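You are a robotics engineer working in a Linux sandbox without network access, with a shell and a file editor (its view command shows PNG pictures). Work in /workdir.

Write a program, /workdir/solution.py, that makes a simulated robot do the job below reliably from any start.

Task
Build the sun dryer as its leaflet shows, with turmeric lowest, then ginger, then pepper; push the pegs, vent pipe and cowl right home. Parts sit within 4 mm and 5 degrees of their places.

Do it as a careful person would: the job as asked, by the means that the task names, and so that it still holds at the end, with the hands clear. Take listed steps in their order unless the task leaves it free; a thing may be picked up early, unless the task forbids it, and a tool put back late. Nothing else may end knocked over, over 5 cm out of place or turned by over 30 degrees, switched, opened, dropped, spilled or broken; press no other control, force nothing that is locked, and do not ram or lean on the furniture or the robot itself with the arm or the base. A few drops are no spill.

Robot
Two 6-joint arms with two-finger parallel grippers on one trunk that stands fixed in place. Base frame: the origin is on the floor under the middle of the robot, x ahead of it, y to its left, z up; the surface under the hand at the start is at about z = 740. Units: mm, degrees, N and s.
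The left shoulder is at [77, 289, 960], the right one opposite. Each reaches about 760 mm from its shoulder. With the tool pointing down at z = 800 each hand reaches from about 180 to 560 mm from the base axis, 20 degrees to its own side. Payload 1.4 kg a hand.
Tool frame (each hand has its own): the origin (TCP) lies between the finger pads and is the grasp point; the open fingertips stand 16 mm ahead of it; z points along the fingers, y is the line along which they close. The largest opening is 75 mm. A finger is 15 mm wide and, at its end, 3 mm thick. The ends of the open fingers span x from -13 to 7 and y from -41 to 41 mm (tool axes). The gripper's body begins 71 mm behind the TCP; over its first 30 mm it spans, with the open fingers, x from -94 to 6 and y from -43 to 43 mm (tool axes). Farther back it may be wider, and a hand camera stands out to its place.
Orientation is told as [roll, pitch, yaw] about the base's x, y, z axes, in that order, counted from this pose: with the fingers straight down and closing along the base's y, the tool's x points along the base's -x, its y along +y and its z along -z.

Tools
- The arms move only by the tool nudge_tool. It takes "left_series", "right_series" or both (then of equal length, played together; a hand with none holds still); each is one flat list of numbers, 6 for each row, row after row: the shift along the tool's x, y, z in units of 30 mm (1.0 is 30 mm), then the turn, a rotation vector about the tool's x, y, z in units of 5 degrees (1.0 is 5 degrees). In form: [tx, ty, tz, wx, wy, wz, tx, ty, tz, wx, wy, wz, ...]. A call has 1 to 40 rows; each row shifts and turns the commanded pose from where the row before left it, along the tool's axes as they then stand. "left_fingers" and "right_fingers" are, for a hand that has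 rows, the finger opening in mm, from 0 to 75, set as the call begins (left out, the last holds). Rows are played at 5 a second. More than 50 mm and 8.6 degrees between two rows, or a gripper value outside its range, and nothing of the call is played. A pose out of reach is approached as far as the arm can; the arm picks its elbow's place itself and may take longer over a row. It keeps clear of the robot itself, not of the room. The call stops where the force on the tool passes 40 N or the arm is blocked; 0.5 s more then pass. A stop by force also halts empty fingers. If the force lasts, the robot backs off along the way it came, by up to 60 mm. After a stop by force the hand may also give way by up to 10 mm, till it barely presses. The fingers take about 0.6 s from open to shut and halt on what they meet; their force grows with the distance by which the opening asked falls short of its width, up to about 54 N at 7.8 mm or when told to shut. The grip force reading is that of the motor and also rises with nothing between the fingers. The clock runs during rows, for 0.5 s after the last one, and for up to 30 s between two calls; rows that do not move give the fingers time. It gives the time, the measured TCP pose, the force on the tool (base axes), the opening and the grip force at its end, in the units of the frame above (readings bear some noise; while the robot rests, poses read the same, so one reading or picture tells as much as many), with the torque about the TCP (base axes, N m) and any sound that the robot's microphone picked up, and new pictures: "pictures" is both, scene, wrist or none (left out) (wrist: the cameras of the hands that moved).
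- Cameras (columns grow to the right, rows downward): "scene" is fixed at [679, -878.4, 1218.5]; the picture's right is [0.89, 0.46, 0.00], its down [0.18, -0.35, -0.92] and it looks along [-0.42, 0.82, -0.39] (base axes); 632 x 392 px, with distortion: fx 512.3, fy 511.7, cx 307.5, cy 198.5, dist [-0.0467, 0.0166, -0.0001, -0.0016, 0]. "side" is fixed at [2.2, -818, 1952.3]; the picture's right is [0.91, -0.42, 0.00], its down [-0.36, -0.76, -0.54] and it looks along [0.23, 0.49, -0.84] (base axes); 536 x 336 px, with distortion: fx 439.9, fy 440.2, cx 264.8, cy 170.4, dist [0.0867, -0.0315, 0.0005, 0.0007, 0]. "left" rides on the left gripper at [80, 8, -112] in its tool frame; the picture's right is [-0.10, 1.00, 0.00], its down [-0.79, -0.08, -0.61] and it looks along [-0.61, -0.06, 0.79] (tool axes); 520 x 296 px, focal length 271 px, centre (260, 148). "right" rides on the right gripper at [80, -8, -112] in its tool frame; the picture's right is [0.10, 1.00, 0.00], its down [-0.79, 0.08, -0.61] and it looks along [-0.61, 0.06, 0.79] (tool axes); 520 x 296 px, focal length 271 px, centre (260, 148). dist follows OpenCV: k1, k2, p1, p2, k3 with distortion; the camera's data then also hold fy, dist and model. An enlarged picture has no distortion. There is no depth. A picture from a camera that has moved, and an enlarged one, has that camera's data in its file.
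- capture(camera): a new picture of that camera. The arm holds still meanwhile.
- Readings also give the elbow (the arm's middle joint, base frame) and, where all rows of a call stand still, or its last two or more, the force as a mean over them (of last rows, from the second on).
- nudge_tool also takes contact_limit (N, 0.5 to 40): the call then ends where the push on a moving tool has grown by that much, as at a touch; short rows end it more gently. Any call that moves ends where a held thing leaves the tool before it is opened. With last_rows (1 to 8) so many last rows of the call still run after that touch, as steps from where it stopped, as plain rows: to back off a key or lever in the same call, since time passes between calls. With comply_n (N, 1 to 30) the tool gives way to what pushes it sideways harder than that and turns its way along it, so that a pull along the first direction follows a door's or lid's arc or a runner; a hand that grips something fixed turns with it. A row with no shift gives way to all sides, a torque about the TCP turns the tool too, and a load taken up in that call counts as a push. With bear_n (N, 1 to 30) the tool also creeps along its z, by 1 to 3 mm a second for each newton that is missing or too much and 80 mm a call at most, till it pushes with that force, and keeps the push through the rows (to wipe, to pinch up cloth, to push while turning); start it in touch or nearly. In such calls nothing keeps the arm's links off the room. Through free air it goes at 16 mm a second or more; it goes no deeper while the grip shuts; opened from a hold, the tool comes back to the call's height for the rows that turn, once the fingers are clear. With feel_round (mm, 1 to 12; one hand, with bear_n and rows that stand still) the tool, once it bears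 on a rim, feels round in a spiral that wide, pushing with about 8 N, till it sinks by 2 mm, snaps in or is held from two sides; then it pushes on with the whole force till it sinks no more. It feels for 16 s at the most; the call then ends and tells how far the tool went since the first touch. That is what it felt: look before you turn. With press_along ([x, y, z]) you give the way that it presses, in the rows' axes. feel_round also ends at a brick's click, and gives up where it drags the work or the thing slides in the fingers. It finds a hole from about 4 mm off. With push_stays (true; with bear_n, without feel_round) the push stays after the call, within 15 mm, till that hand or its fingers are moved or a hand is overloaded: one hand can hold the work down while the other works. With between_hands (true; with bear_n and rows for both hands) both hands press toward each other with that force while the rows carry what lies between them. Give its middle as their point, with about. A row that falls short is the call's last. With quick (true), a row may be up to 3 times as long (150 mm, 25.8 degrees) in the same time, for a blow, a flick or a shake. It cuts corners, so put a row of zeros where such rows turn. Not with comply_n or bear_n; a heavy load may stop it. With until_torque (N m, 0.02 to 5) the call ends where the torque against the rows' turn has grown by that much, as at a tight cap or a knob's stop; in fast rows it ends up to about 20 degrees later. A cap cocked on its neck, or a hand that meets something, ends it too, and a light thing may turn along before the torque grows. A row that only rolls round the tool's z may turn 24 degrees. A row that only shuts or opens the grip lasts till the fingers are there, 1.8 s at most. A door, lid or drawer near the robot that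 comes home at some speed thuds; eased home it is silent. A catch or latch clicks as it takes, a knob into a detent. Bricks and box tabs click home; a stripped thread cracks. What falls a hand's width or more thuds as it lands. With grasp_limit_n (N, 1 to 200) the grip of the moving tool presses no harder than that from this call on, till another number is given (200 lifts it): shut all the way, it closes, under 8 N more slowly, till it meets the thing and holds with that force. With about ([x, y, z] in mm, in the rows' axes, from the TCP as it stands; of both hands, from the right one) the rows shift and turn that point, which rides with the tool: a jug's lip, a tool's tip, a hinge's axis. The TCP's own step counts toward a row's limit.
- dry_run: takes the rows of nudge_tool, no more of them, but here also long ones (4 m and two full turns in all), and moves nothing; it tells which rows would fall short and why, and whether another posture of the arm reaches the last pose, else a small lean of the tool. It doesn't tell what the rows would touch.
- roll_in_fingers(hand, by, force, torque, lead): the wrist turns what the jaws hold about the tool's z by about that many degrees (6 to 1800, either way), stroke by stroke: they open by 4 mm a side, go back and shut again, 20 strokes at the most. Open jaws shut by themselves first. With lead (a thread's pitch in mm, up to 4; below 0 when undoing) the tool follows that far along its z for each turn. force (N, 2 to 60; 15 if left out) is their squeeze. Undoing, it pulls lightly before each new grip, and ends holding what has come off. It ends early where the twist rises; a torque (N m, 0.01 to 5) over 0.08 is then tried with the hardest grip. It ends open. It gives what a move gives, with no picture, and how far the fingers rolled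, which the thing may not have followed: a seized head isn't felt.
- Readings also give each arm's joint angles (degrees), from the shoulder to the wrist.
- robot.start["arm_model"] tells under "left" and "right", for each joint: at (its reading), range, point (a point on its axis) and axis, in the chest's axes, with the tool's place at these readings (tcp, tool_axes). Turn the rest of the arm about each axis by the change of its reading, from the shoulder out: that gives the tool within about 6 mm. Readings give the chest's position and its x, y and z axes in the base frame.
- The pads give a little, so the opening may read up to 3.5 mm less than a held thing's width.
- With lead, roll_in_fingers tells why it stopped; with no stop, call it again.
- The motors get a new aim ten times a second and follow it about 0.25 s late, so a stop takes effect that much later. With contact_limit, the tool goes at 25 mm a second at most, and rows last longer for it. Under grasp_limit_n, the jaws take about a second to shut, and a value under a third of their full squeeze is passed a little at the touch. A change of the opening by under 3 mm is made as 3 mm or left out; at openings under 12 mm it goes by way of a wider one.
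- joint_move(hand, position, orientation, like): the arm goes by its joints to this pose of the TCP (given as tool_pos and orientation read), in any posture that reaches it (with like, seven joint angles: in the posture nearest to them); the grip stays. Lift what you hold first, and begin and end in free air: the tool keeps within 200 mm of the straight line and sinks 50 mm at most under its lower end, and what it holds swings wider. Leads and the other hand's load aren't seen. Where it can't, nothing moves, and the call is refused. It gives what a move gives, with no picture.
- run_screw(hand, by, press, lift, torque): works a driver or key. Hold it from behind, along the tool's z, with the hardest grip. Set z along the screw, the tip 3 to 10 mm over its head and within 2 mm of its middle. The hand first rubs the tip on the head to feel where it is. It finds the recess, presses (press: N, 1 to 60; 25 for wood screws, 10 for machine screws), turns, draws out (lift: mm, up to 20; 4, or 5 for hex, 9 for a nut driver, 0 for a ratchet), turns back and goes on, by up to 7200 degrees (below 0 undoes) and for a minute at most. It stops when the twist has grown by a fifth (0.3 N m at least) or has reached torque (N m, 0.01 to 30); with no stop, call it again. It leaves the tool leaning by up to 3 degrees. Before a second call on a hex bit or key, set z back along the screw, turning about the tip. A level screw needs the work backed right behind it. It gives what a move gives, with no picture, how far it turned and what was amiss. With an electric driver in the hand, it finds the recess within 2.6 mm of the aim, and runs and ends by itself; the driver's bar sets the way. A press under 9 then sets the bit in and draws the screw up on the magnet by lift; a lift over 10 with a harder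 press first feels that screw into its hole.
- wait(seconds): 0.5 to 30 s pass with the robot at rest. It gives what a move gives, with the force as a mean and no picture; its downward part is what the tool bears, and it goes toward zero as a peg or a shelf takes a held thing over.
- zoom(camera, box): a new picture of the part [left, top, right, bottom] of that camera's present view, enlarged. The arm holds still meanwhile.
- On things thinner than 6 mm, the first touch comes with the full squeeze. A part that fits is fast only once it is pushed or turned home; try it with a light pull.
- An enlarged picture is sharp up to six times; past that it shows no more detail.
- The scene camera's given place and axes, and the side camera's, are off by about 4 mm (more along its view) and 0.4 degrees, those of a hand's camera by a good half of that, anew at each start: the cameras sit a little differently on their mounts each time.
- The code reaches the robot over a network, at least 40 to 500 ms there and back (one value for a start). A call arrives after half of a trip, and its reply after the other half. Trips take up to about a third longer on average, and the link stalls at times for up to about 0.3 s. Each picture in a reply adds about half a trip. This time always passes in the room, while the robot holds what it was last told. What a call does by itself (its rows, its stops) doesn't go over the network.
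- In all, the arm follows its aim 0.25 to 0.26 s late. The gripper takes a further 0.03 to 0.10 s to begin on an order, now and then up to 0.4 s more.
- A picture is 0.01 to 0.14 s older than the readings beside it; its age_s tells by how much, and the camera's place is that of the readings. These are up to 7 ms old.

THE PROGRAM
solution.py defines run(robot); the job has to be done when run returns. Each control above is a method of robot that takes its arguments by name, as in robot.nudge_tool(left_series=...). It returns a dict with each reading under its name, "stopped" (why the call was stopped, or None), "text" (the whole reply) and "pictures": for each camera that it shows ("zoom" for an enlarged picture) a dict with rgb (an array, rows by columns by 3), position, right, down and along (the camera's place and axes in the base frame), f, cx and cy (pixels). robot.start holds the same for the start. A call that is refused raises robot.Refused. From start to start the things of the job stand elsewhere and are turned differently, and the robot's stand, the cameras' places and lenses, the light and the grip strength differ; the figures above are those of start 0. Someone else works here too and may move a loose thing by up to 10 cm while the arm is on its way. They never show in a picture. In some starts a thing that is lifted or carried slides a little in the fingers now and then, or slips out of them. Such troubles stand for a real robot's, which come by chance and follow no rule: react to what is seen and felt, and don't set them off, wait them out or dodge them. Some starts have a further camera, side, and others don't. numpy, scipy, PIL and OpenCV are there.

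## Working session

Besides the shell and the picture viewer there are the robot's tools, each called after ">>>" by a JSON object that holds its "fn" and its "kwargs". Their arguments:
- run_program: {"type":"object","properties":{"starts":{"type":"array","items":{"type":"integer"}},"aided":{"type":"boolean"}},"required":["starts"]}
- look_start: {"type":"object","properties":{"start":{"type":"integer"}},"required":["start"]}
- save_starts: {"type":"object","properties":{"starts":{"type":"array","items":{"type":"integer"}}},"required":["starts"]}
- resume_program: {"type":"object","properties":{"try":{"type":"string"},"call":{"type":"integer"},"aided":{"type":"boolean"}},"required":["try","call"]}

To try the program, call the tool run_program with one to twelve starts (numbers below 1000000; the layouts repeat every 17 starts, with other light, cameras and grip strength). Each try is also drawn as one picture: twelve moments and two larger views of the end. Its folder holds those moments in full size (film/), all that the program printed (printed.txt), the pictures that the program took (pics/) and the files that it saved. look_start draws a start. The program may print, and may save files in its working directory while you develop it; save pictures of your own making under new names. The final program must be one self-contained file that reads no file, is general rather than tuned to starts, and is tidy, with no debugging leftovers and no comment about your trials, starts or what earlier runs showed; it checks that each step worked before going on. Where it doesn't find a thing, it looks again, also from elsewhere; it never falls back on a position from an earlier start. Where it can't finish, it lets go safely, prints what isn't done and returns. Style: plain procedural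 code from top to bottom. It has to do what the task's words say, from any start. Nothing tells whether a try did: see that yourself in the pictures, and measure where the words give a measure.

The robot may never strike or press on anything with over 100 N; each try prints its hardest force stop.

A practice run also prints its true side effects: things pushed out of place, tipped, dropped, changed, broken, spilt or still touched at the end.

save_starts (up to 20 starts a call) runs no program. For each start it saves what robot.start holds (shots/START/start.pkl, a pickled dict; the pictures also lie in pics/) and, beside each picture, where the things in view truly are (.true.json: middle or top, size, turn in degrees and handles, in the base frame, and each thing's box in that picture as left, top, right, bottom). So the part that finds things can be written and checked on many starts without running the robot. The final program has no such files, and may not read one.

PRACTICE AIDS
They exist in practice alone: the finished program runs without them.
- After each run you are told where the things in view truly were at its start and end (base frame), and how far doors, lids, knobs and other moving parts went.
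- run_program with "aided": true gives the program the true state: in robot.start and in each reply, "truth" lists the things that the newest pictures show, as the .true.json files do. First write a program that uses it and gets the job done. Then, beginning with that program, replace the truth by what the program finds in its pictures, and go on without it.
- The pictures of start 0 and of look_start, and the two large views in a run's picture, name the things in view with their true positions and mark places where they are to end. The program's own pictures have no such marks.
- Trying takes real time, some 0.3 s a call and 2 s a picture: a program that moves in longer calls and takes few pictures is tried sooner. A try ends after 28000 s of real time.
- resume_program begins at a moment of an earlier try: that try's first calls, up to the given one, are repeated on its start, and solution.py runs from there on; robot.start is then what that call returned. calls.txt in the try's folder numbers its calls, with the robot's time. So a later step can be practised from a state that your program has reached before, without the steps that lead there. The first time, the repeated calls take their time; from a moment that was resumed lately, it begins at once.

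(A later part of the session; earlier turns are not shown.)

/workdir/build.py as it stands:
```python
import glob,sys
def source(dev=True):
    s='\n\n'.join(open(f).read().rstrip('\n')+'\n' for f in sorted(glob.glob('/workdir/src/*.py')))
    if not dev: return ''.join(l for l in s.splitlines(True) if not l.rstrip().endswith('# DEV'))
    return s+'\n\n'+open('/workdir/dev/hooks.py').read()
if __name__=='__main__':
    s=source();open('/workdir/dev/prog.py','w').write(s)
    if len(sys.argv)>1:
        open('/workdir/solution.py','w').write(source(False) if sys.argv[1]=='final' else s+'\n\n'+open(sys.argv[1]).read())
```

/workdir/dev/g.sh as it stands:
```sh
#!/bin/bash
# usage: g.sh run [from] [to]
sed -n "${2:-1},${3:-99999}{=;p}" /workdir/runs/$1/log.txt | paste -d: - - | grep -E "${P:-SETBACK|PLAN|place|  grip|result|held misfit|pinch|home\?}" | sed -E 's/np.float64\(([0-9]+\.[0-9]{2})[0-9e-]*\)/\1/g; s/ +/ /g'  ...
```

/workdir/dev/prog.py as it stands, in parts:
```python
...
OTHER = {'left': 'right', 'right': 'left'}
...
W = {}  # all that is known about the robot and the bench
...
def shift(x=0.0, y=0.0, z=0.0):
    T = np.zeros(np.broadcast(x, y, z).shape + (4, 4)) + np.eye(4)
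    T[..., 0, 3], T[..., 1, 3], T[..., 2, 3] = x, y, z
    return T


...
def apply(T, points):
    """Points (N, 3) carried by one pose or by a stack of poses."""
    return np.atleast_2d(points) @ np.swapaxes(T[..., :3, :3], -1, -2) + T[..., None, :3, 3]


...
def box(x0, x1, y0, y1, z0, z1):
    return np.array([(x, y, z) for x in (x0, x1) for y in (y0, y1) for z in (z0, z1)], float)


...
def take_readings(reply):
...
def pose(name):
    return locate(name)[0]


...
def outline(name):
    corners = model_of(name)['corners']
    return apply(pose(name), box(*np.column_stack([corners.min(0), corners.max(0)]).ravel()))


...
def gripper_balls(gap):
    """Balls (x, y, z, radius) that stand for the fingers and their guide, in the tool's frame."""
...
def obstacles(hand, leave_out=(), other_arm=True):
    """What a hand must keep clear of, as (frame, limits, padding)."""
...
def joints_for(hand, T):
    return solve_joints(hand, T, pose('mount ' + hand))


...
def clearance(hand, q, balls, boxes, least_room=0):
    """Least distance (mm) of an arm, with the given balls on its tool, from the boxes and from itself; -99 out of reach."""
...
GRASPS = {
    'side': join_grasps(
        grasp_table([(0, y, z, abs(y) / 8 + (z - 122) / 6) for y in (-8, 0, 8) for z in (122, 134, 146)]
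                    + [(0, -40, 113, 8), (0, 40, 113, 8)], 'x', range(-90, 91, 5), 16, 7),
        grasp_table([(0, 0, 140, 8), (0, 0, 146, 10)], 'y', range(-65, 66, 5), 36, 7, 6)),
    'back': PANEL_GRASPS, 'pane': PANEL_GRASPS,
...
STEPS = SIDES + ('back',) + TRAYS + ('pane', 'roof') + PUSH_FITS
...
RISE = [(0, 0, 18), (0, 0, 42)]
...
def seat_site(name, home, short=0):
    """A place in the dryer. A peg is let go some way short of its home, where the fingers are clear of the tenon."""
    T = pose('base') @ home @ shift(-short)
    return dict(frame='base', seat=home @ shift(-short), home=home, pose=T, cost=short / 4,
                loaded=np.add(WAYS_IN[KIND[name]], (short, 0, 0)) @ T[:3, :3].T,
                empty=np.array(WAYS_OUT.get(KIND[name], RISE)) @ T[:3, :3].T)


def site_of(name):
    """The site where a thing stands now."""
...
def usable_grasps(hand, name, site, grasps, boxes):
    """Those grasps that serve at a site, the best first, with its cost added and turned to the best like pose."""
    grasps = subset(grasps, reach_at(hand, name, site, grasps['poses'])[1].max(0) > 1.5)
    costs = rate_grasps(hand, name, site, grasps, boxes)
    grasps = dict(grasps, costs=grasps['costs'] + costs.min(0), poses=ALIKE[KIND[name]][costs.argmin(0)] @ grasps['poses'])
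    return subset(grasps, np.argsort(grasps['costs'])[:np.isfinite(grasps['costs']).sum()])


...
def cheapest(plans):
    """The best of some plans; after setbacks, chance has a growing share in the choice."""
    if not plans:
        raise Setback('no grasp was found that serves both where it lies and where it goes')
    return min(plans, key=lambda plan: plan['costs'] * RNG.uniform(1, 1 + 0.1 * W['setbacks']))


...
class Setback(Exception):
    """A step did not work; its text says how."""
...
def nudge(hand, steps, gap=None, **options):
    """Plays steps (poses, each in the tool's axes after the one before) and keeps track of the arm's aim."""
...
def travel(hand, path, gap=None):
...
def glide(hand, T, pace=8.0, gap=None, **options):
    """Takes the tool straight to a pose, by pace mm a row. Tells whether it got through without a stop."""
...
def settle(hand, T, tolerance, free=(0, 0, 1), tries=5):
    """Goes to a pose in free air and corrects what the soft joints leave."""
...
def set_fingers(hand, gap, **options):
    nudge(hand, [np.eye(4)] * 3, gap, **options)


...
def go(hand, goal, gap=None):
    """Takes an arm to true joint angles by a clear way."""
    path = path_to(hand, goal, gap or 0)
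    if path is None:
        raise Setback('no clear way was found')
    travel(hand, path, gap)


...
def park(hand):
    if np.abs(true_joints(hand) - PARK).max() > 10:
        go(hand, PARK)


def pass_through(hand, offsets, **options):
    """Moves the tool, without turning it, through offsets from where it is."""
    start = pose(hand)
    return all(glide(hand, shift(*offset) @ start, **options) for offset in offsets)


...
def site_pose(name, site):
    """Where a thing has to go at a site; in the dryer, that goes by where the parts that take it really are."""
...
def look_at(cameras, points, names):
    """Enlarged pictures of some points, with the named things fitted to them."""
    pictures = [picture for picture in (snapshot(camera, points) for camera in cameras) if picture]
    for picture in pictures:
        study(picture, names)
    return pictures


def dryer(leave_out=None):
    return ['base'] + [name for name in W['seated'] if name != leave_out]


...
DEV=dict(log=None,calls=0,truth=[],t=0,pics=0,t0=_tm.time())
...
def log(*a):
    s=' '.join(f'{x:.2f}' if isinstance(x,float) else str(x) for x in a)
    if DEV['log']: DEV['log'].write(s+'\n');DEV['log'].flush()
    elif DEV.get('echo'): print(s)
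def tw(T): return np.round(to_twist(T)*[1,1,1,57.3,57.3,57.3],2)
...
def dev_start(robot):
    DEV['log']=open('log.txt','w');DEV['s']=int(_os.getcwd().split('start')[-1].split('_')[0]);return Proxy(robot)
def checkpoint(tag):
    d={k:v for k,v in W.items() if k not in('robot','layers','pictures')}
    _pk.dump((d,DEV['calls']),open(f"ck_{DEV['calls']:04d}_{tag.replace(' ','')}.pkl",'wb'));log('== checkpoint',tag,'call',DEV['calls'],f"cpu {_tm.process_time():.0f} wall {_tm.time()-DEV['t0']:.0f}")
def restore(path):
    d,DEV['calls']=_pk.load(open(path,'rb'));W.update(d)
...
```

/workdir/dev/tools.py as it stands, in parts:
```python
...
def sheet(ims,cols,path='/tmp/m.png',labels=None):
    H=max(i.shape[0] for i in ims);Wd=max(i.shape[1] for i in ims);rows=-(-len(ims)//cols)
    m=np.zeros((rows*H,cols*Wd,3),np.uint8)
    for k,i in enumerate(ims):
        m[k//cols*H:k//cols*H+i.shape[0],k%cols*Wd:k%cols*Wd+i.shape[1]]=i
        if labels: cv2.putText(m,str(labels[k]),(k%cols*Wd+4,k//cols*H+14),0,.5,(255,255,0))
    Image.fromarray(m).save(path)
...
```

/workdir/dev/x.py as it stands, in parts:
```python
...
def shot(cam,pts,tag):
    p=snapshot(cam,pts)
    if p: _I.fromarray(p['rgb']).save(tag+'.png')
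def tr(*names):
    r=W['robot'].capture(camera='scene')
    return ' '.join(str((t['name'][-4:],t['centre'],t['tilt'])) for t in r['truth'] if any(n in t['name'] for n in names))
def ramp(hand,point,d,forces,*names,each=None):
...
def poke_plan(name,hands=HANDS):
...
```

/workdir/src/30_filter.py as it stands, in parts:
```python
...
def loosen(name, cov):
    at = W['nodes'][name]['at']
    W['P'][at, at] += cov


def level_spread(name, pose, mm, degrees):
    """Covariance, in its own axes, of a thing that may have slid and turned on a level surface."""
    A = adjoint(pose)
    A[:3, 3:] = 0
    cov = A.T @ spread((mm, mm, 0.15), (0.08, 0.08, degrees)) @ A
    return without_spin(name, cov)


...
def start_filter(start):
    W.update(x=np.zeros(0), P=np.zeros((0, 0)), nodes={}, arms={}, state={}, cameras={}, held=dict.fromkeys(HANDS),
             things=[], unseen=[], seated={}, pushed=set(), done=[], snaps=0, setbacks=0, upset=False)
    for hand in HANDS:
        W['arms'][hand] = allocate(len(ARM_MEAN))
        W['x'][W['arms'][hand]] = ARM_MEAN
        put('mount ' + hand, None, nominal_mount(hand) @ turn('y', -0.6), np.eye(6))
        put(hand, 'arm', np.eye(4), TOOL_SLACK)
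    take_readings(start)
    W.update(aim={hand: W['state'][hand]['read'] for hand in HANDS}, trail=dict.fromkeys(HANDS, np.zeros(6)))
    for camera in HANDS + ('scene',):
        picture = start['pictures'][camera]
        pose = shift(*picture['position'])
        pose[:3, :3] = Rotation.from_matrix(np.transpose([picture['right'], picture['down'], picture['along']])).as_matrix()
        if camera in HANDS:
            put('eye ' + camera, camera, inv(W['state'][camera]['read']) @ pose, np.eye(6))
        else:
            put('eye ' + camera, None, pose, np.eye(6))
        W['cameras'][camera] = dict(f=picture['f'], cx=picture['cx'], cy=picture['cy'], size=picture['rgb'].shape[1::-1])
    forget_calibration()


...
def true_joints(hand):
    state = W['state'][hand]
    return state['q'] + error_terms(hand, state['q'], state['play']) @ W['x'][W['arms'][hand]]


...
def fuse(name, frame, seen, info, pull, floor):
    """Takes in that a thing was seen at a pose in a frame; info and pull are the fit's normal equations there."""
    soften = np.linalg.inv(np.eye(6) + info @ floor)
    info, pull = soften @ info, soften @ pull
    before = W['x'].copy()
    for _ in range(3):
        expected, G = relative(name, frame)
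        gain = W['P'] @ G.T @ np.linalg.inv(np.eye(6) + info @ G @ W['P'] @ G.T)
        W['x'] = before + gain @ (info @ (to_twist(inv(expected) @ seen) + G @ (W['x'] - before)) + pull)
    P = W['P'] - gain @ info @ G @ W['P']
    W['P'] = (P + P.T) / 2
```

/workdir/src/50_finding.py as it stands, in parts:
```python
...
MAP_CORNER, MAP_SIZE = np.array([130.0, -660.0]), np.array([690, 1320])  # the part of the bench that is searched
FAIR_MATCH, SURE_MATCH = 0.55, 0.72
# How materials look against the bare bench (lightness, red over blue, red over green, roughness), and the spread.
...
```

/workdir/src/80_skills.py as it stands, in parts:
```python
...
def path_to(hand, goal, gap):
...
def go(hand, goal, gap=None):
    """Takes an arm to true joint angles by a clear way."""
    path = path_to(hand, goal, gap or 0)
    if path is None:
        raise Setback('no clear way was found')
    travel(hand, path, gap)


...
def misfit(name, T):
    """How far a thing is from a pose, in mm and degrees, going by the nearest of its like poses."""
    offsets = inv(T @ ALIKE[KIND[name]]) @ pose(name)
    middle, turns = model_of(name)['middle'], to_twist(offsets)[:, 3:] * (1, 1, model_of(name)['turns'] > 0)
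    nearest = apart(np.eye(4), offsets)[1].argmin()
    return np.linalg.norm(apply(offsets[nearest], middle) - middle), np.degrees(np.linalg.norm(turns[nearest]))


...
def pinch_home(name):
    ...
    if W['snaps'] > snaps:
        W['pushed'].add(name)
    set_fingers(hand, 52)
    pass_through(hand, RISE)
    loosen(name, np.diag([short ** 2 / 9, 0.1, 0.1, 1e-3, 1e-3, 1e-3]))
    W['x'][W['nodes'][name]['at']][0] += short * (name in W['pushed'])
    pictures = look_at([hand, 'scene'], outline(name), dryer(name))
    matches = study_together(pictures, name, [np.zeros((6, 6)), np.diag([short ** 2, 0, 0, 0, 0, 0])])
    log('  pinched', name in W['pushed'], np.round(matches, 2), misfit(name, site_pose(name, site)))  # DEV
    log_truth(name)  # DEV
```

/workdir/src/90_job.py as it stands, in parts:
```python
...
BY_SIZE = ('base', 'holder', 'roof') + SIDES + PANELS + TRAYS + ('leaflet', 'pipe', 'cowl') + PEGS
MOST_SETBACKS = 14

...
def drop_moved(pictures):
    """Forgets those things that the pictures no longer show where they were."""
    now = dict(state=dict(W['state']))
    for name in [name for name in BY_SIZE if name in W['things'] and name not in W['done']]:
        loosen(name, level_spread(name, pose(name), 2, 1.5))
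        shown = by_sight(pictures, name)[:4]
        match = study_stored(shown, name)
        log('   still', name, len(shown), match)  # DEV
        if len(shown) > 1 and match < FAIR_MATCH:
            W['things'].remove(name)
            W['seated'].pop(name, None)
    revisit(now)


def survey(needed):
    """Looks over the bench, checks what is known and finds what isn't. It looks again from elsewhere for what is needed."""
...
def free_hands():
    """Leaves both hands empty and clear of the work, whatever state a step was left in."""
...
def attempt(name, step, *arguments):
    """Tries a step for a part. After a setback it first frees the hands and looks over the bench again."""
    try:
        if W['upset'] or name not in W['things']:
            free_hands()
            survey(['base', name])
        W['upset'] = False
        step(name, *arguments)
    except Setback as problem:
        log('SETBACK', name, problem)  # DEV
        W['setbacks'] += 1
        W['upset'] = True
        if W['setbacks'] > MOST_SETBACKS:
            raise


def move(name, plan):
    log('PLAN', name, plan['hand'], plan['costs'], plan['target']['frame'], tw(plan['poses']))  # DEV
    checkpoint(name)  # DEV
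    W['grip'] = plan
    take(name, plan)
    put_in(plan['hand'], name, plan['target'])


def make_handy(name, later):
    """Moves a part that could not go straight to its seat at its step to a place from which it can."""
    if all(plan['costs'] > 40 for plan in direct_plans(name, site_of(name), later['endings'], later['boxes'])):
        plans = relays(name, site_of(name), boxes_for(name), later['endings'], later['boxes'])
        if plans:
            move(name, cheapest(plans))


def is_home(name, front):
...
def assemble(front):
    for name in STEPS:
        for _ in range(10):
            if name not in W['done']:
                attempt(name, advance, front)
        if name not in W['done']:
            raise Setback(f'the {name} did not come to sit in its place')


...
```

```bash
cd /workdir && ls pics | head; ls runs/00[1-4]*/ | head -60; ls runs/002*/pics | head -30
```

```text
runs/002_start1/:
pics

runs/003_start0/:
calls.txt
film
film.png
pics
printed.txt
solution.py

runs/004_start1/:
calls.txt
film
film.png
pics
printed.txt
solution.py
000_left.json
000_left.png
000_right.json
000_right.png
000_scene.json
000_scene.png
000_side.json
000_side.png
```

```bash
cd /workdir && ls runs/003_start0/pics runs/004_start1/pics | tr '\n' ' ' | sed 's/[0-9a-z_]*\.json//g'; cat runs/003_start0/calls.txt | cut -c1-160 | head -30
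```

```text
runs/003_start0/pics:  000_left.png  000_right.png  000_scene.png  000_side.png  001_zoom.png  002_zoom.png  003_zoom.png  004_zoom.png  005_zoom.png  006_zoom.png  008_left.png  009_zoom.png  011_left.png  013_zoom.png  014_zoom.png  runs/004_start1/pics:  000_left.png  000_right.png  000_scene.png  000_side.png  001_zoom.png  002_zoom.png  003_zoom.png  004_zoom.png  005_zoom.png  006_zoom.png  007_zoom.png  008_zoom.png  009_zoom.png  010_zoom.png  011_zoom.png  012_zoom.png 1 0.1 s zoom
2 0.5 s zoom
3 0.8 s zoom
4 1.1 s zoom
5 1.4 s zoom
6 1.7 s zoom
7 3.0 s joint_move
8 3.2 s capture
9 3.5 s zoom
10 4.9 s joint_move
11 5.1 s capture
12 5.4 s zoom
13 5.6 s zoom
```

```bash
cd /workdir && python3 - <<'E'
import sys;sys.path.insert(0,'dev')
from tools import *
fs=sorted(glob.glob('runs/004_start1/pics/*zoom.png'))+sorted(glob.glob('runs/003_start0/pics/*zoom.png'))
sheet([cv2.resize(np.array(Image.open(f).convert('RGB')),(256,150)) for f in fs],5,labels=[f[5:8]+f[-12:-9] for f in fs])
E
```

```text
(no output)
```

View /tmp/m.png

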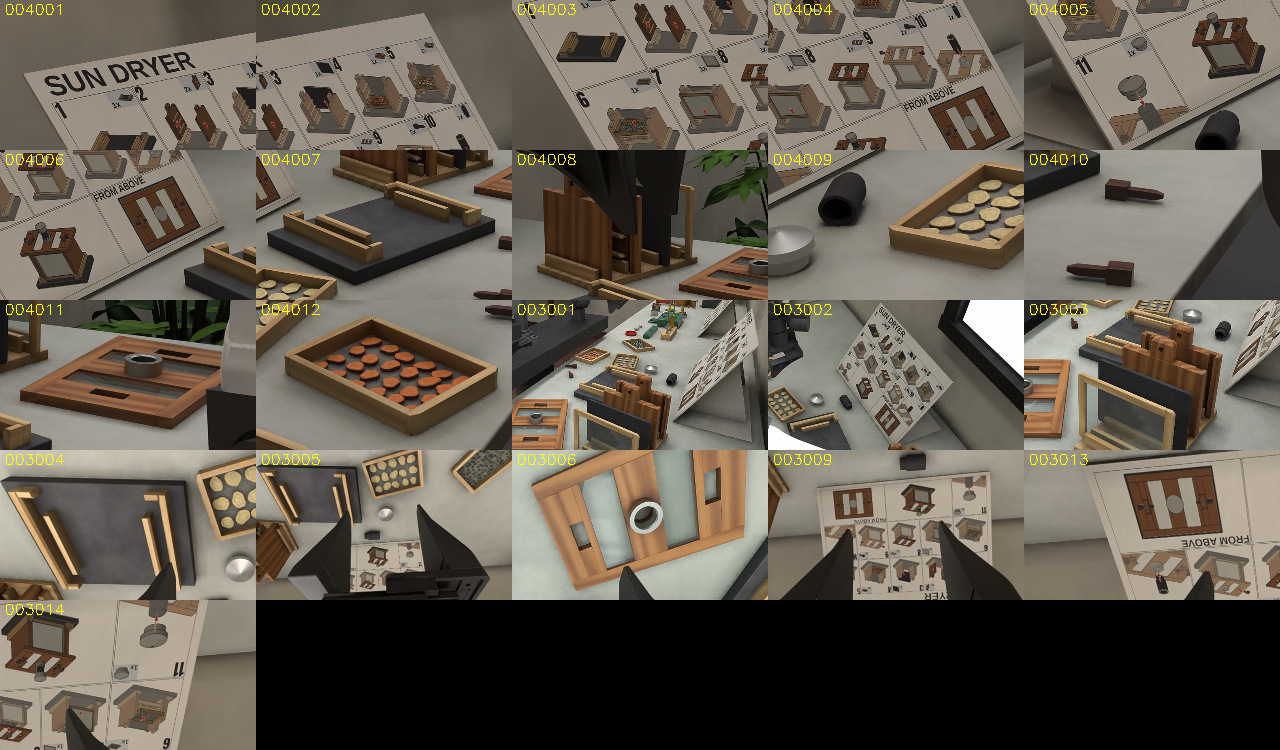

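```bash
cd /workdir && python3 - <<'E'
import sys;sys.path.insert(0,'dev')
from tools import *
a=np.array(Image.open('runs/003_start0/pics/013_zoom.png').convert('RGB'))[::-1,::-1]
b=np.array(Image.open('runs/004_start1/pics/004_zoom.png').convert('RGB'))
f=lambda i,s:cv2.resize(np.clip(i*1.5,0,255).astype(np.uint8),None,fx=s,fy=s,interpolation=cv2.INTER_CUBIC)
sheet([f(a[:, 100:],2),f(b[30:330,200:600],2)],2)
E
```

```text
(no output)
```

View /tmp/m.png

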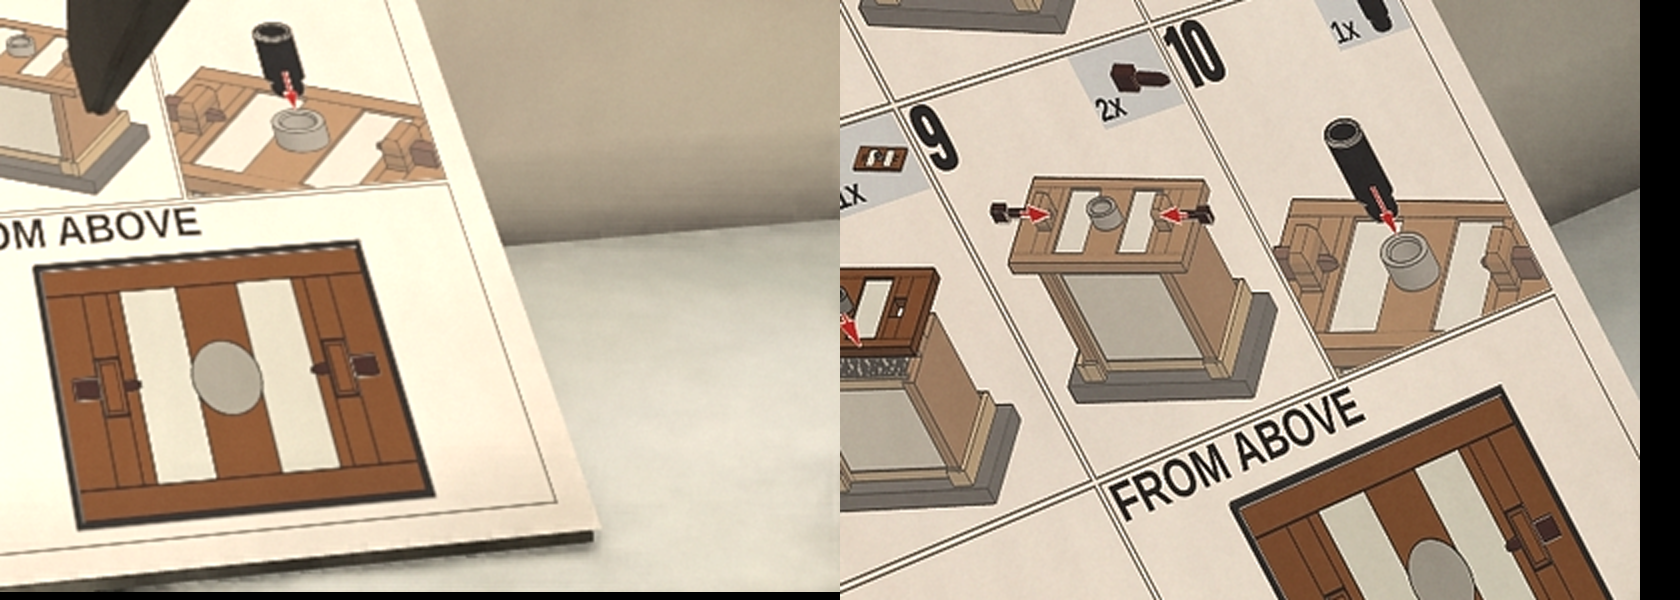

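```bash
cd /workdir && cat dev/xlib.py - > dev/x.py <<'E'
def run(robot):
    W['robot']=robot=dev_start(robot)
    restore('/workdir/runs/025_start22/ck_0452_pinchpeg1.pkl');take_readings(robot.start)
    name='peg 1';pts=outline(name);pass_through('right',RISE)
    hand,P,S=poke_plan(name);other=OTHER[hand];park(other)
    go(hand,joints_for(hand,shift(z=25)@S@shift(-15)@P));set_fingers(hand,0)
    settle(hand,S@shift(-10)@P,1.5);look_at([hand,'scene'],np.vstack([outline(name),apply(S,box(-30,40,-35,35,-20,20))]),dryer())
    g=usable_grasps(other,'roof',site_of('roof'),GRASPS['roof'],obstacles(other,['roof']));print(len(g['costs']),g['costs'][:3])
    G=pose('roof')@g['poses'][0]
    go(other,joints_for(other,shift(z=30)@G),54);look_at([other],outline('roof'),['roof']);G=pose('roof')@g['poses'][0]
    settle(other,shift(z=18)@G,1.2);glide(other,G,4);settle(other,G,1,(0,0,0));set_fingers(other,0);print(W['state'][other]['gap'])
    S=site_pose(name,seat_site(name,W['seated'][name]))
    settle(hand,S@shift(-4)@P,.8,S[:3,0]);glide(hand,S@P,3);print(tr('peg','side'))
    pts=apply(S,box(-40,40,-35,35,-20,20))
    checkpoint('poke');d=pose(hand)[:3,:3].T@S[:3,0];T0=pose(hand)
    for f in(8,12,15,18,21,24,27):
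        nudge(hand,[np.eye(4)]*8,bear_n=f,press_along=d.tolist(),push_stays=True);r=DEV['reply']
        print(f,r[hand+'_ft_force'],r.get(other+'_ft_force'),(pose(hand)-T0)[:3,3],W['snaps'],r['stopped'],tr('peg','side','base'));shot('scene',pts,f'b{f}')
        if W['snaps'] or (pose(hand)-T0)[2,3]>8: break
    glide(hand,S@shift(-8)@P,3);shot(hand,pts,'z')
E
python3 build.py dev/x.py
```

```text
(no output)
```

>>> {"fn": "resume_program", "kwargs": {"try": "025_start22", "call": 452, "aided": true}}

```text
start 22: the program ran to its end; ended at 694 s after 46 calls; force stops 0; side effects: sd roof is still touched; picture: runs/030_start22/film.png
truly, at the start (base frame, mm): slate dryer base middle [448.0, -73.0, 760.0], turned 178.0 degrees; dryer side middle [448.0, -252.0, 832.0], turned -88.0 degrees; dryer side middle [449.0, -302.0, 832.0], turned 92.0 degrees; black back panel middle [452.0, -367.0, 814.0], turned 2.0 degrees; turmeric tray middle [239.0, 173.0, 749.0], turned 54.0 degrees; ginger tray middle [409.0, 201.0, 749.0], turned -90.0 degrees; pepper tray middle [289.0, 365.0, 749.0], turned 175.0 degrees; framed front pane middle [453.0, -417.0, 814.0], turned 2.0 degrees; glazed dryer roof middle [273.0, -296.0, 754.0], turned -89.0 degrees; roof peg middle [257.0, 4.0, 747.0], turned 84.0 degrees; roof peg middle [274.0, -94.0, 747.0], turned -90.0 degrees; black vent pipe middle [539.0, 102.0, 754.0], turned -69.0 degrees; vent cowl middle [524.0, 237.0, 754.0], turned -167.0 degrees; panel holder middle [450.0, -332.0, 756.0], turned -88.0 degrees; sun dryer leaflet middle [705.0, 95.0, 873.0], turned -94.0 degrees
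truly, at the end (base frame, mm): slate dryer base middle [479.0, -72.0, 760.0], turned 178.0 degrees; dryer side middle [551.0, -74.0, 840.0], turned 178.0 degrees; dryer side middle [401.0, -69.0, 841.0], turned -2.0 degrees; black back panel middle [475.0, -129.0, 825.0], turned -2.0 degrees; turmeric tray middle [479.0, -72.0, 800.0], turned 178.0 degrees; ginger tray middle [477.0, -72.0, 832.0], turned -2.0 degrees; pepper tray middle [475.0, -70.0, 864.0], turned 179.0 degrees; framed front pane middle [478.0, -13.0, 825.0], turned -2.0 degrees; glazed dryer roof middle [471.0, -71.0, 905.0], turned 178.0 degrees; roof peg middle [390.0, -69.0, 905.0], turned -2.0 degrees; roof peg middle [283.0, -477.0, 747.0], turned 114.0 degrees; black vent pipe middle [539.0, 102.0, 754.0], turned -69.0 degrees; vent cowl middle [524.0, 237.0, 754.0], turned -167.0 degrees; sun dryer leaflet middle [708.0, 95.0, 873.0], turned -94.0 degrees; panel holder middle [450.0, -332.0, 756.0], turned -88.0 degrees
poke (np.float64(2.230407819685234), 'left') [ 14.   1.  88.  -8. 297.]
208 [9.02 9.11 9.13]
37.3
('side', [524.0, -76.0, 840.0], 0) ('side', [374.0, -70.0, 840.0], 0) (' peg', [366.0, -70.0, 904.0], 1) (' peg', [283.0, -477.0, 747.0], 0)
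8 [-7.9, 1.6, 0.5] [3.2, 0.6, 0.4] [6.3  0.12 0.6 ] 0 None ('base', [448.0, -73.0, 760.0], 0) ('side', [525.0, -76.0, 840.0], 1) ('side', [376.0, -70.0, 840.0], 2) (' peg', [370.0, -69.0, 904.0], 2) (' peg', [283.0, -477.0, 747.0], 0)
12 [-13.8, 1.4, 3.7] [3.0, 1.4, -0.1] [7.71 0.24 0.51] 0 None ('base', [448.0, -73.0, 760.0], 0) ('side', [525.0, -76.0, 840.0], 1) ('side', [376.0, -70.0, 840.0], 2) (' peg', [370.0, -69.0, 904.0], 2) (' peg', [283.0, -477.0, 747.0], 0)
15 [-16.0, 3.5, 3.3] [2.8, 0.6, 0.3] [8.7  0.04 1.32] 0 None ('base', [448.0, -73.0, 760.0], 0) ('side', [525.0, -76.0, 840.0], 1) ('side', [376.0, -70.0, 840.0], 2) (' peg', [371.0, -70.0, 905.0], 2) (' peg', [283.0, -477.0, 747.0], 0)
18 [-17.2, 1.7, 4.4] [3.2, 0.2, 0.2] [11.8   0.55  2.07] 0 None ('base', [450.0, -73.0, 760.0], 0) ('side', [528.0, -76.0, 840.0], 2) ('side', [378.0, -70.0, 841.0], 2) (' peg', [374.0, -69.0, 906.0], 2) (' peg', [283.0, -477.0, 747.0], 0)
21 [-17.6, 2.6, 4.0] [4.7, -0.1, 0.5] [18.7   0.97  2.96] 0 None ('base', [456.0, -72.0, 760.0], 0) ('side', [534.0, -75.0, 841.0], 2) ('side', [385.0, -69.0, 842.0], 3) (' peg', [381.0, -69.0, 907.0], 3) (' peg', [283.0, -477.0, 747.0], 0)
24 [-20.6, 4.3, 4.9] [6.3, -0.8, 2.1] [29.2   1.26  3.17] 0 None ('base', [466.0, -72.0, 760.0], 0) ('side', [544.0, -74.0, 841.0], 2) ('side', [395.0, -69.0, 842.0], 3) (' peg', [391.0, -68.0, 907.0], 3) (' peg', [283.0, -477.0, 747.0], 0)
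27 [-22.7, 2.5, 4.1] [8.7, -1.2, 0.5] [41.11  1.96  3.19] 0 None ('base', [477.0, -72.0, 760.0], 0) ('side', [555.0, -74.0, 841.0], 3) ('side', [406.0, -69.0, 842.0], 3) (' peg', [402.0, -68.0, 907.0], 3) (' peg', [283.0, -477.0, 747.0], 0)
```

```bash
cd /workdir && cat dev/xlib.py - > dev/x.py <<'E'
def run(robot):
    W['robot']=robot=dev_start(robot)
    restore('/workdir/runs/025_start22/ck_0452_pinchpeg1.pkl');take_readings(robot.start)
    name='peg 1';pts=outline(name);hand='right';pass_through('right',RISE)
    site=site_of(name);site['loaded']=site['loaded'][1:]
    g=usable_grasps(hand,name,site,GRASPS['peg'],obstacles(hand,[name]));print(len(g['costs']),g['costs'][:3],tw(g['poses'][0]))
    G=pose(name)@g['poses'][0]
    go(hand,joints_for(hand,shift(z=30)@G));set_fingers(hand,26);look_at([hand],outline(name),dryer());G=pose(name)@g['poses'][0]
    settle(hand,shift(z=18)@G,1.2);glide(hand,G,4);settle(hand,G,1,(0,0,0));set_fingers(hand,0);print(W['state'][hand]['gap'],tr('peg','side'))
    S=pose(name);pts=apply(S,box(-40,40,-35,35,-20,20));shot(hand,pts,'a0')
    ramp(hand,S[:3,3],-S[:3,0],[2,4,6,8,10],'peg','side',each=lambda f:shot(hand,pts,f'a{f}'))
E
python3 build.py dev/x.py
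```

```text
(no output)
```

>>> {"fn": "resume_program", "kwargs": {"try": "025_start22", "call": 452, "aided": true}}

```text
start 22: the program ran to its end; ended at 654 s after 25 calls; force stops 0; side effects: sd peg is still touched; picture: runs/031_start22/film.png
truly, at the start (base frame, mm): slate dryer base middle [448.0, -73.0, 760.0], turned 178.0 degrees; dryer side middle [448.0, -252.0, 832.0], turned -88.0 degrees; dryer side middle [449.0, -302.0, 832.0], turned 92.0 degrees; black back panel middle [452.0, -367.0, 814.0], turned 2.0 degrees; turmeric tray middle [239.0, 173.0, 749.0], turned 54.0 degrees; ginger tray middle [409.0, 201.0, 749.0], turned -90.0 degrees; pepper tray middle [289.0, 365.0, 749.0], turned 175.0 degrees; framed front pane middle [453.0, -417.0, 814.0], turned 2.0 degrees; glazed dryer roof middle [273.0, -296.0, 754.0], turned -89.0 degrees; roof peg middle [257.0, 4.0, 747.0], turned 84.0 degrees; roof peg middle [274.0, -94.0, 747.0], turned -90.0 degrees; black vent pipe middle [539.0, 102.0, 754.0], turned -69.0 degrees; vent cowl middle [524.0, 237.0, 754.0], turned -167.0 degrees; panel holder middle [450.0, -332.0, 756.0], turned -88.0 degrees; sun dryer leaflet middle [705.0, 95.0, 873.0], turned -94.0 degrees
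truly, at the end (base frame, mm): slate dryer base middle [448.0, -73.0, 760.0], turned 178.0 degrees; dryer side middle [521.0, -76.0, 840.0], turned 178.0 degrees; dryer side middle [371.0, -70.0, 840.0], turned -2.0 degrees; black back panel middle [445.0, -130.0, 823.0], turned -2.0 degrees; turmeric tray middle [448.0, -74.0, 799.0], turned 178.0 degrees; ginger tray middle [447.0, -74.0, 831.0], turned -2.0 degrees; pepper tray middle [447.0, -73.0, 863.0], turned 178.0 degrees; framed front pane middle [449.0, -14.0, 823.0], turned -2.0 degrees; glazed dryer roof middle [444.0, -73.0, 899.0], turned 178.0 degrees; roof peg middle [358.0, -70.0, 904.0], turned -1.0 degrees; roof peg middle [283.0, -477.0, 747.0], turned 114.0 degrees; black vent pipe middle [539.0, 102.0, 754.0], turned -69.0 degrees; vent cowl middle [524.0, 237.0, 754.0], turned -167.0 degrees; panel holder middle [450.0, -332.0, 756.0], turned -88.0 degrees; press spindle middle [445.0, 595.0, 785.0], turned -90.0 degrees; red handwheel middle [260.0, 575.0, 748.0], turned -90.0 degrees
26 [9.62 9.77 9.93] [-16.6    0.    12.42   0.   145.01   0.  ]
12.8 ('side', [524.0, -76.0, 840.0], 0) ('side', [374.0, -70.0, 840.0], 0) (' peg', [365.0, -70.0, 904.0], 0) (' peg', [283.0, -477.0, 747.0], 0)
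f 2 F [-0.7, -1.6, 0.8] moved [-1.44  0.02 -0.32 -0.22  0.41  0.14] snaps 0 ('side', [524.0, -76.0, 840.0], 0) ('side', [373.0, -70.0, 840.0], 0) (' peg', [364.0, -70.0, 904.0], 0) (' peg', [283.0, -477.0, 747.0], 0)
f 4 F [1.3, 1.8, 2.6] moved [-3.39  0.72 -0.7   0.05  0.82  0.53] snaps 0 ('side', [523.0, -76.0, 840.0], 0) ('side', [373.0, -70.0, 840.0], 1) (' peg', [363.0, -70.0, 904.0], 1) (' peg', [283.0, -477.0, 747.0], 0)
f 6 F [0.9, -0.1, 3.8] moved [-5.5   0.24 -1.1   0.    1.42  0.61] snaps 0 ('side', [522.0, -76.0, 840.0], 1) ('side', [372.0, -70.0, 840.0], 1) (' peg', [362.0, -70.0, 904.0], 1) (' peg', [283.0, -477.0, 747.0], 0)
f 8 F [1.1, -1.4, 4.9] moved [-8.92  0.1  -1.2  -0.04  2.34  1.07] snaps 0 ('side', [522.0, -76.0, 840.0], 1) ('side', [371.0, -70.0, 840.0], 2) (' peg', [360.0, -70.0, 904.0], 2) (' peg', [283.0, -477.0, 747.0], 0)
f 10 F [3.8, 2.5, 8.8] moved [-10.78  -0.33  -1.69   0.14   2.54   1.21] snaps 0 ('side', [521.0, -76.0, 840.0], 2) ('side', [371.0, -70.0, 840.0], 2) (' peg', [358.0, -70.0, 904.0], 2) (' peg', [283.0, -477.0, 747.0], 0)
```

```bash
cd /workdir && python3 - <<'E'
import sys;sys.path.insert(0,'dev')
from tools import *
sheet([np.array(Image.open(f'runs/031_start22/a{k}.png')) for k in (0,4,8,10)],2,labels=(0,4,8,10))
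E
```

```text
(no output)
```

View /tmp/m.png

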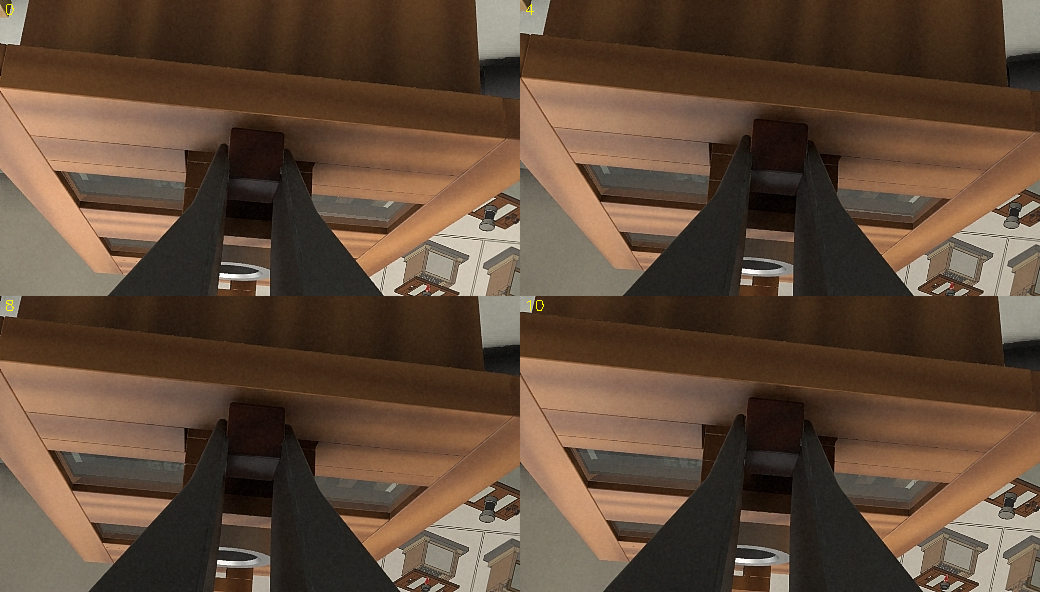

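```bash
cd /workdir && python3 - <<'E'
s=open('dev/x.py').read()
a=s.index("    ramp(hand,S[:3,3]")
s=s[:a]+'''    T0=pose(hand)
    for d in(4,8,12,16,20):
        glide(hand,shift(*(-d*S[:3,0]))@T0,2);print(d,DEV['reply'][hand+'_ft_force'],(pose(hand)-T0)[:3,3],tr('peg','side'));shot('scene',pts,f'a{d}')
'''
open('dev/x.py','w').write(s)
E
python3 build.py dev/x.py
```

```text
(no output)
```

>>> {"fn": "resume_program", "kwargs": {"try": "025_start22", "call": 452, "aided": true}}

```text
start 22: the program ran to its end; ended at 653 s after 25 calls; force stops 0; side effects: sd peg is still touched; picture: runs/032_start22/film.png
truly, at the start (base frame, mm): slate dryer base middle [448.0, -73.0, 760.0], turned 178.0 degrees; dryer side middle [448.0, -252.0, 832.0], turned -88.0 degrees; dryer side middle [449.0, -302.0, 832.0], turned 92.0 degrees; black back panel middle [452.0, -367.0, 814.0], turned 2.0 degrees; turmeric tray middle [239.0, 173.0, 749.0], turned 54.0 degrees; ginger tray middle [409.0, 201.0, 749.0], turned -90.0 degrees; pepper tray middle [289.0, 365.0, 749.0], turned 175.0 degrees; framed front pane middle [453.0, -417.0, 814.0], turned 2.0 degrees; glazed dryer roof middle [273.0, -296.0, 754.0], turned -89.0 degrees; roof peg middle [257.0, 4.0, 747.0], turned 84.0 degrees; roof peg middle [274.0, -94.0, 747.0], turned -90.0 degrees; black vent pipe middle [539.0, 102.0, 754.0], turned -69.0 degrees; vent cowl middle [524.0, 237.0, 754.0], turned -167.0 degrees; panel holder middle [450.0, -332.0, 756.0], turned -88.0 degrees; sun dryer leaflet middle [705.0, 95.0, 873.0], turned -94.0 degrees
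truly, at the end (base frame, mm): slate dryer base middle [448.0, -73.0, 760.0], turned 178.0 degrees; dryer side middle [524.0, -76.0, 840.0], turned 178.0 degrees; dryer side middle [373.0, -70.0, 840.0], turned -2.0 degrees; black back panel middle [446.0, -130.0, 822.0], turned -2.0 degrees; turmeric tray middle [449.0, -74.0, 799.0], turned 178.0 degrees; ginger tray middle [448.0, -75.0, 831.0], turned -2.0 degrees; pepper tray middle [449.0, -73.0, 863.0], turned 178.0 degrees; framed front pane middle [450.0, -14.0, 822.0], turned -2.0 degrees; glazed dryer roof middle [448.0, -73.0, 899.0], turned 178.0 degrees; roof peg middle [346.0, -70.0, 904.0], turned -2.0 degrees; roof peg middle [283.0, -477.0, 747.0], turned 114.0 degrees; black vent pipe middle [539.0, 102.0, 754.0], turned -69.0 degrees; vent cowl middle [524.0, 237.0, 754.0], turned -167.0 degrees; panel holder middle [450.0, -332.0, 756.0], turned -88.0 degrees; press spindle middle [445.0, 595.0, 785.0], turned -90.0 degrees; red handwheel middle [260.0, 575.0, 748.0], turned -90.0 degrees
26 [9.62 9.77 9.93] [-16.6    0.    12.42   0.   145.01   0.  ]
12.8 ('side', [524.0, -76.0, 840.0], 0) ('side', [374.0, -70.0, 840.0], 0) (' peg', [365.0, -70.0, 904.0], 0) (' peg', [283.0, -477.0, 747.0], 0)
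4 [-1.9, -3.3, -3.0] [-3.65 -0.22  0.71] ('side', [522.0, -76.0, 840.0], 1) ('side', [372.0, -70.0, 840.0], 1) (' peg', [362.0, -70.0, 905.0], 0) (' peg', [283.0, -477.0, 747.0], 0)
8 [2.7, 2.4, 0.0] [-7.    0.51  1.06] ('side', [524.0, -76.0, 840.0], 0) ('side', [373.0, -70.0, 840.0], 0) (' peg', [359.0, -69.0, 905.0], 0) (' peg', [283.0, -477.0, 747.0], 0)
12 [-1.0, -2.2, 0.3] [-12.76   0.11   0.1 ] ('side', [524.0, -76.0, 840.0], 0) ('side', [373.0, -70.0, 840.0], 0) (' peg', [353.0, -70.0, 904.0], 0) (' peg', [283.0, -477.0, 747.0], 0)
16 [2.1, 2.8, 0.4] [-15.09   0.17   0.36] ('side', [524.0, -76.0, 840.0], 0) ('side', [373.0, -70.0, 840.0], 0) (' peg', [351.0, -70.0, 904.0], 0) (' peg', [283.0, -477.0, 747.0], 0)
20 [2.8, 2.0, 0.5] [-19.67   0.49   0.22] ('side', [524.0, -76.0, 840.0], 0) ('side', [373.0, -70.0, 840.0], 0) (' peg', [346.0, -70.0, 904.0], 0) (' peg', [283.0, -477.0, 747.0], 0)
```

```bash
cd /workdir
cat > dev/ed.py <<'E'
def sub(p,a,b):
    p='/workdir/src/'+p;s=open(p).read();assert s.count(a)==1,(p,s.count(a),a);open(p,'w').write(s.replace(a,b))
E
python3 - <<'E'
import sys;sys.path.insert(0,'dev')
from ed import sub
sub('80_skills.py','''    """Takes an arm to true joint angles by a clear way."""
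    path = path_to(hand, goal, gap or 0)
    if path is None:
        raise Setback('no clear way was found')
    travel(hand, path, gap)
''','''    """Takes an arm to true joint angles by a clear way. The fingers go to gap as it sets off if they have room, else at the end."""
    path = path_to(hand, goal, gap or 0)
    if path is None:
        raise Setback('no clear way was found')
    sweep = np.vstack([gripper_balls(width) for width in np.linspace(W['state'][hand]['gap'], gap or 0, 5)])
    roomy = clearance(hand, true_joints(hand)[None], sweep, obstacles(hand), -20)[0] > 6
    travel(hand, path, gap if roomy else None)
    if gap is not None and not roomy:
        set_fingers(hand, gap)
''')
sub('90_job.py','''    for name in [name for name in BY_SIZE if name in W['things'] and name not in W['done']]:
        loosen(name, level_spread(name, pose(name), 2, 1.5))
''','''    for name in [name for name in BY_SIZE if name in W['things']]:
        loosen(name, level_spread(name, pose(name), *((0.7, 0.5) if name in W['seated'] else (2, 1.5))))
''')
sub('90_job.py','''        if len(shown) > 1 and match < FAIR_MATCH:
            W['things'].remove(name)
            W['seated'].pop(name, None)
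''','''        if len(shown) > 1 and match < (POOR_MATCH if name in W['done'] else FAIR_MATCH):
            W['things'].remove(name)
            W['seated'].pop(name, None)
            W['done'] = [other for other in W['done'] if other != name]
''')
sub('50_finding.py',"FAIR_MATCH, SURE_MATCH = 0.55, 0.72","POOR_MATCH, FAIR_MATCH, SURE_MATCH = 0.35, 0.55, 0.72")
sub('90_job.py','''    for name in STEPS:
        for _ in range(10):
            if name not in W['done']:
                attempt(name, advance, front)
        if name not in W['done']:
            raise Setback(f'the {name} did not come to sit in its place')
''','''    tries = dict.fromkeys(STEPS, 0)
    while len(W['done']) < len(STEPS):
        name = next(name for name in STEPS if name not in W['done'])
        tries[name] += 1
        if tries[name] > MOST_TRIES:
            raise Setback(f'the {name} did not come to sit in its place')
        attempt(name, advance, front)
''')
sub('90_job.py',"MOST_SETBACKS = 14","MOST_SETBACKS, MOST_TRIES = 14, 10")
sub('90_job.py','''        if W['upset'] or name not in W['things']:
            free_hands()
            survey(['base', name])
        W['upset'] = False
        step(name, *arguments)
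''','''        if W['upset'] or name not in W['things']:
            free_hands()
            survey(['base', name])
            W['upset'] = False
        else:
            step(name, *arguments)
''')
sub('90_job.py','''        for _ in range(3):
            attempt(name, make_handy, steps[name])
            if not W['upset']:
                break
''','''        for _ in range(6):
            if name not in W['handy']:
                attempt(name, make_handy, steps[name])
''')
sub('90_job.py','''            move(name, cheapest(plans))
''','''            move(name, cheapest(plans))
    W['handy'].add(name)
''')
sub('30_filter.py',"pushed=set(),","pushed=set(), handy=set(),")
sub('90_job.py',"MOST_TRIES = 14, 10","MOST_TRIES = 14, 14")
sub('80_skills.py','''    log('  pinched', name in W['pushed'], np.round(matches, 2), misfit(name, site_pose(name, site)))  # DEV
''','''    log('  pinched', name in W['pushed'], np.round(matches, 2), misfit(name, site_pose(name, site)))  # DEV
    W['pushed'].add(name)  # DEV
''')
E
grep -n "still side" runs/025_start*/log.txt | head; python3 build.py dev/few.py
```

```text
(no output)
```

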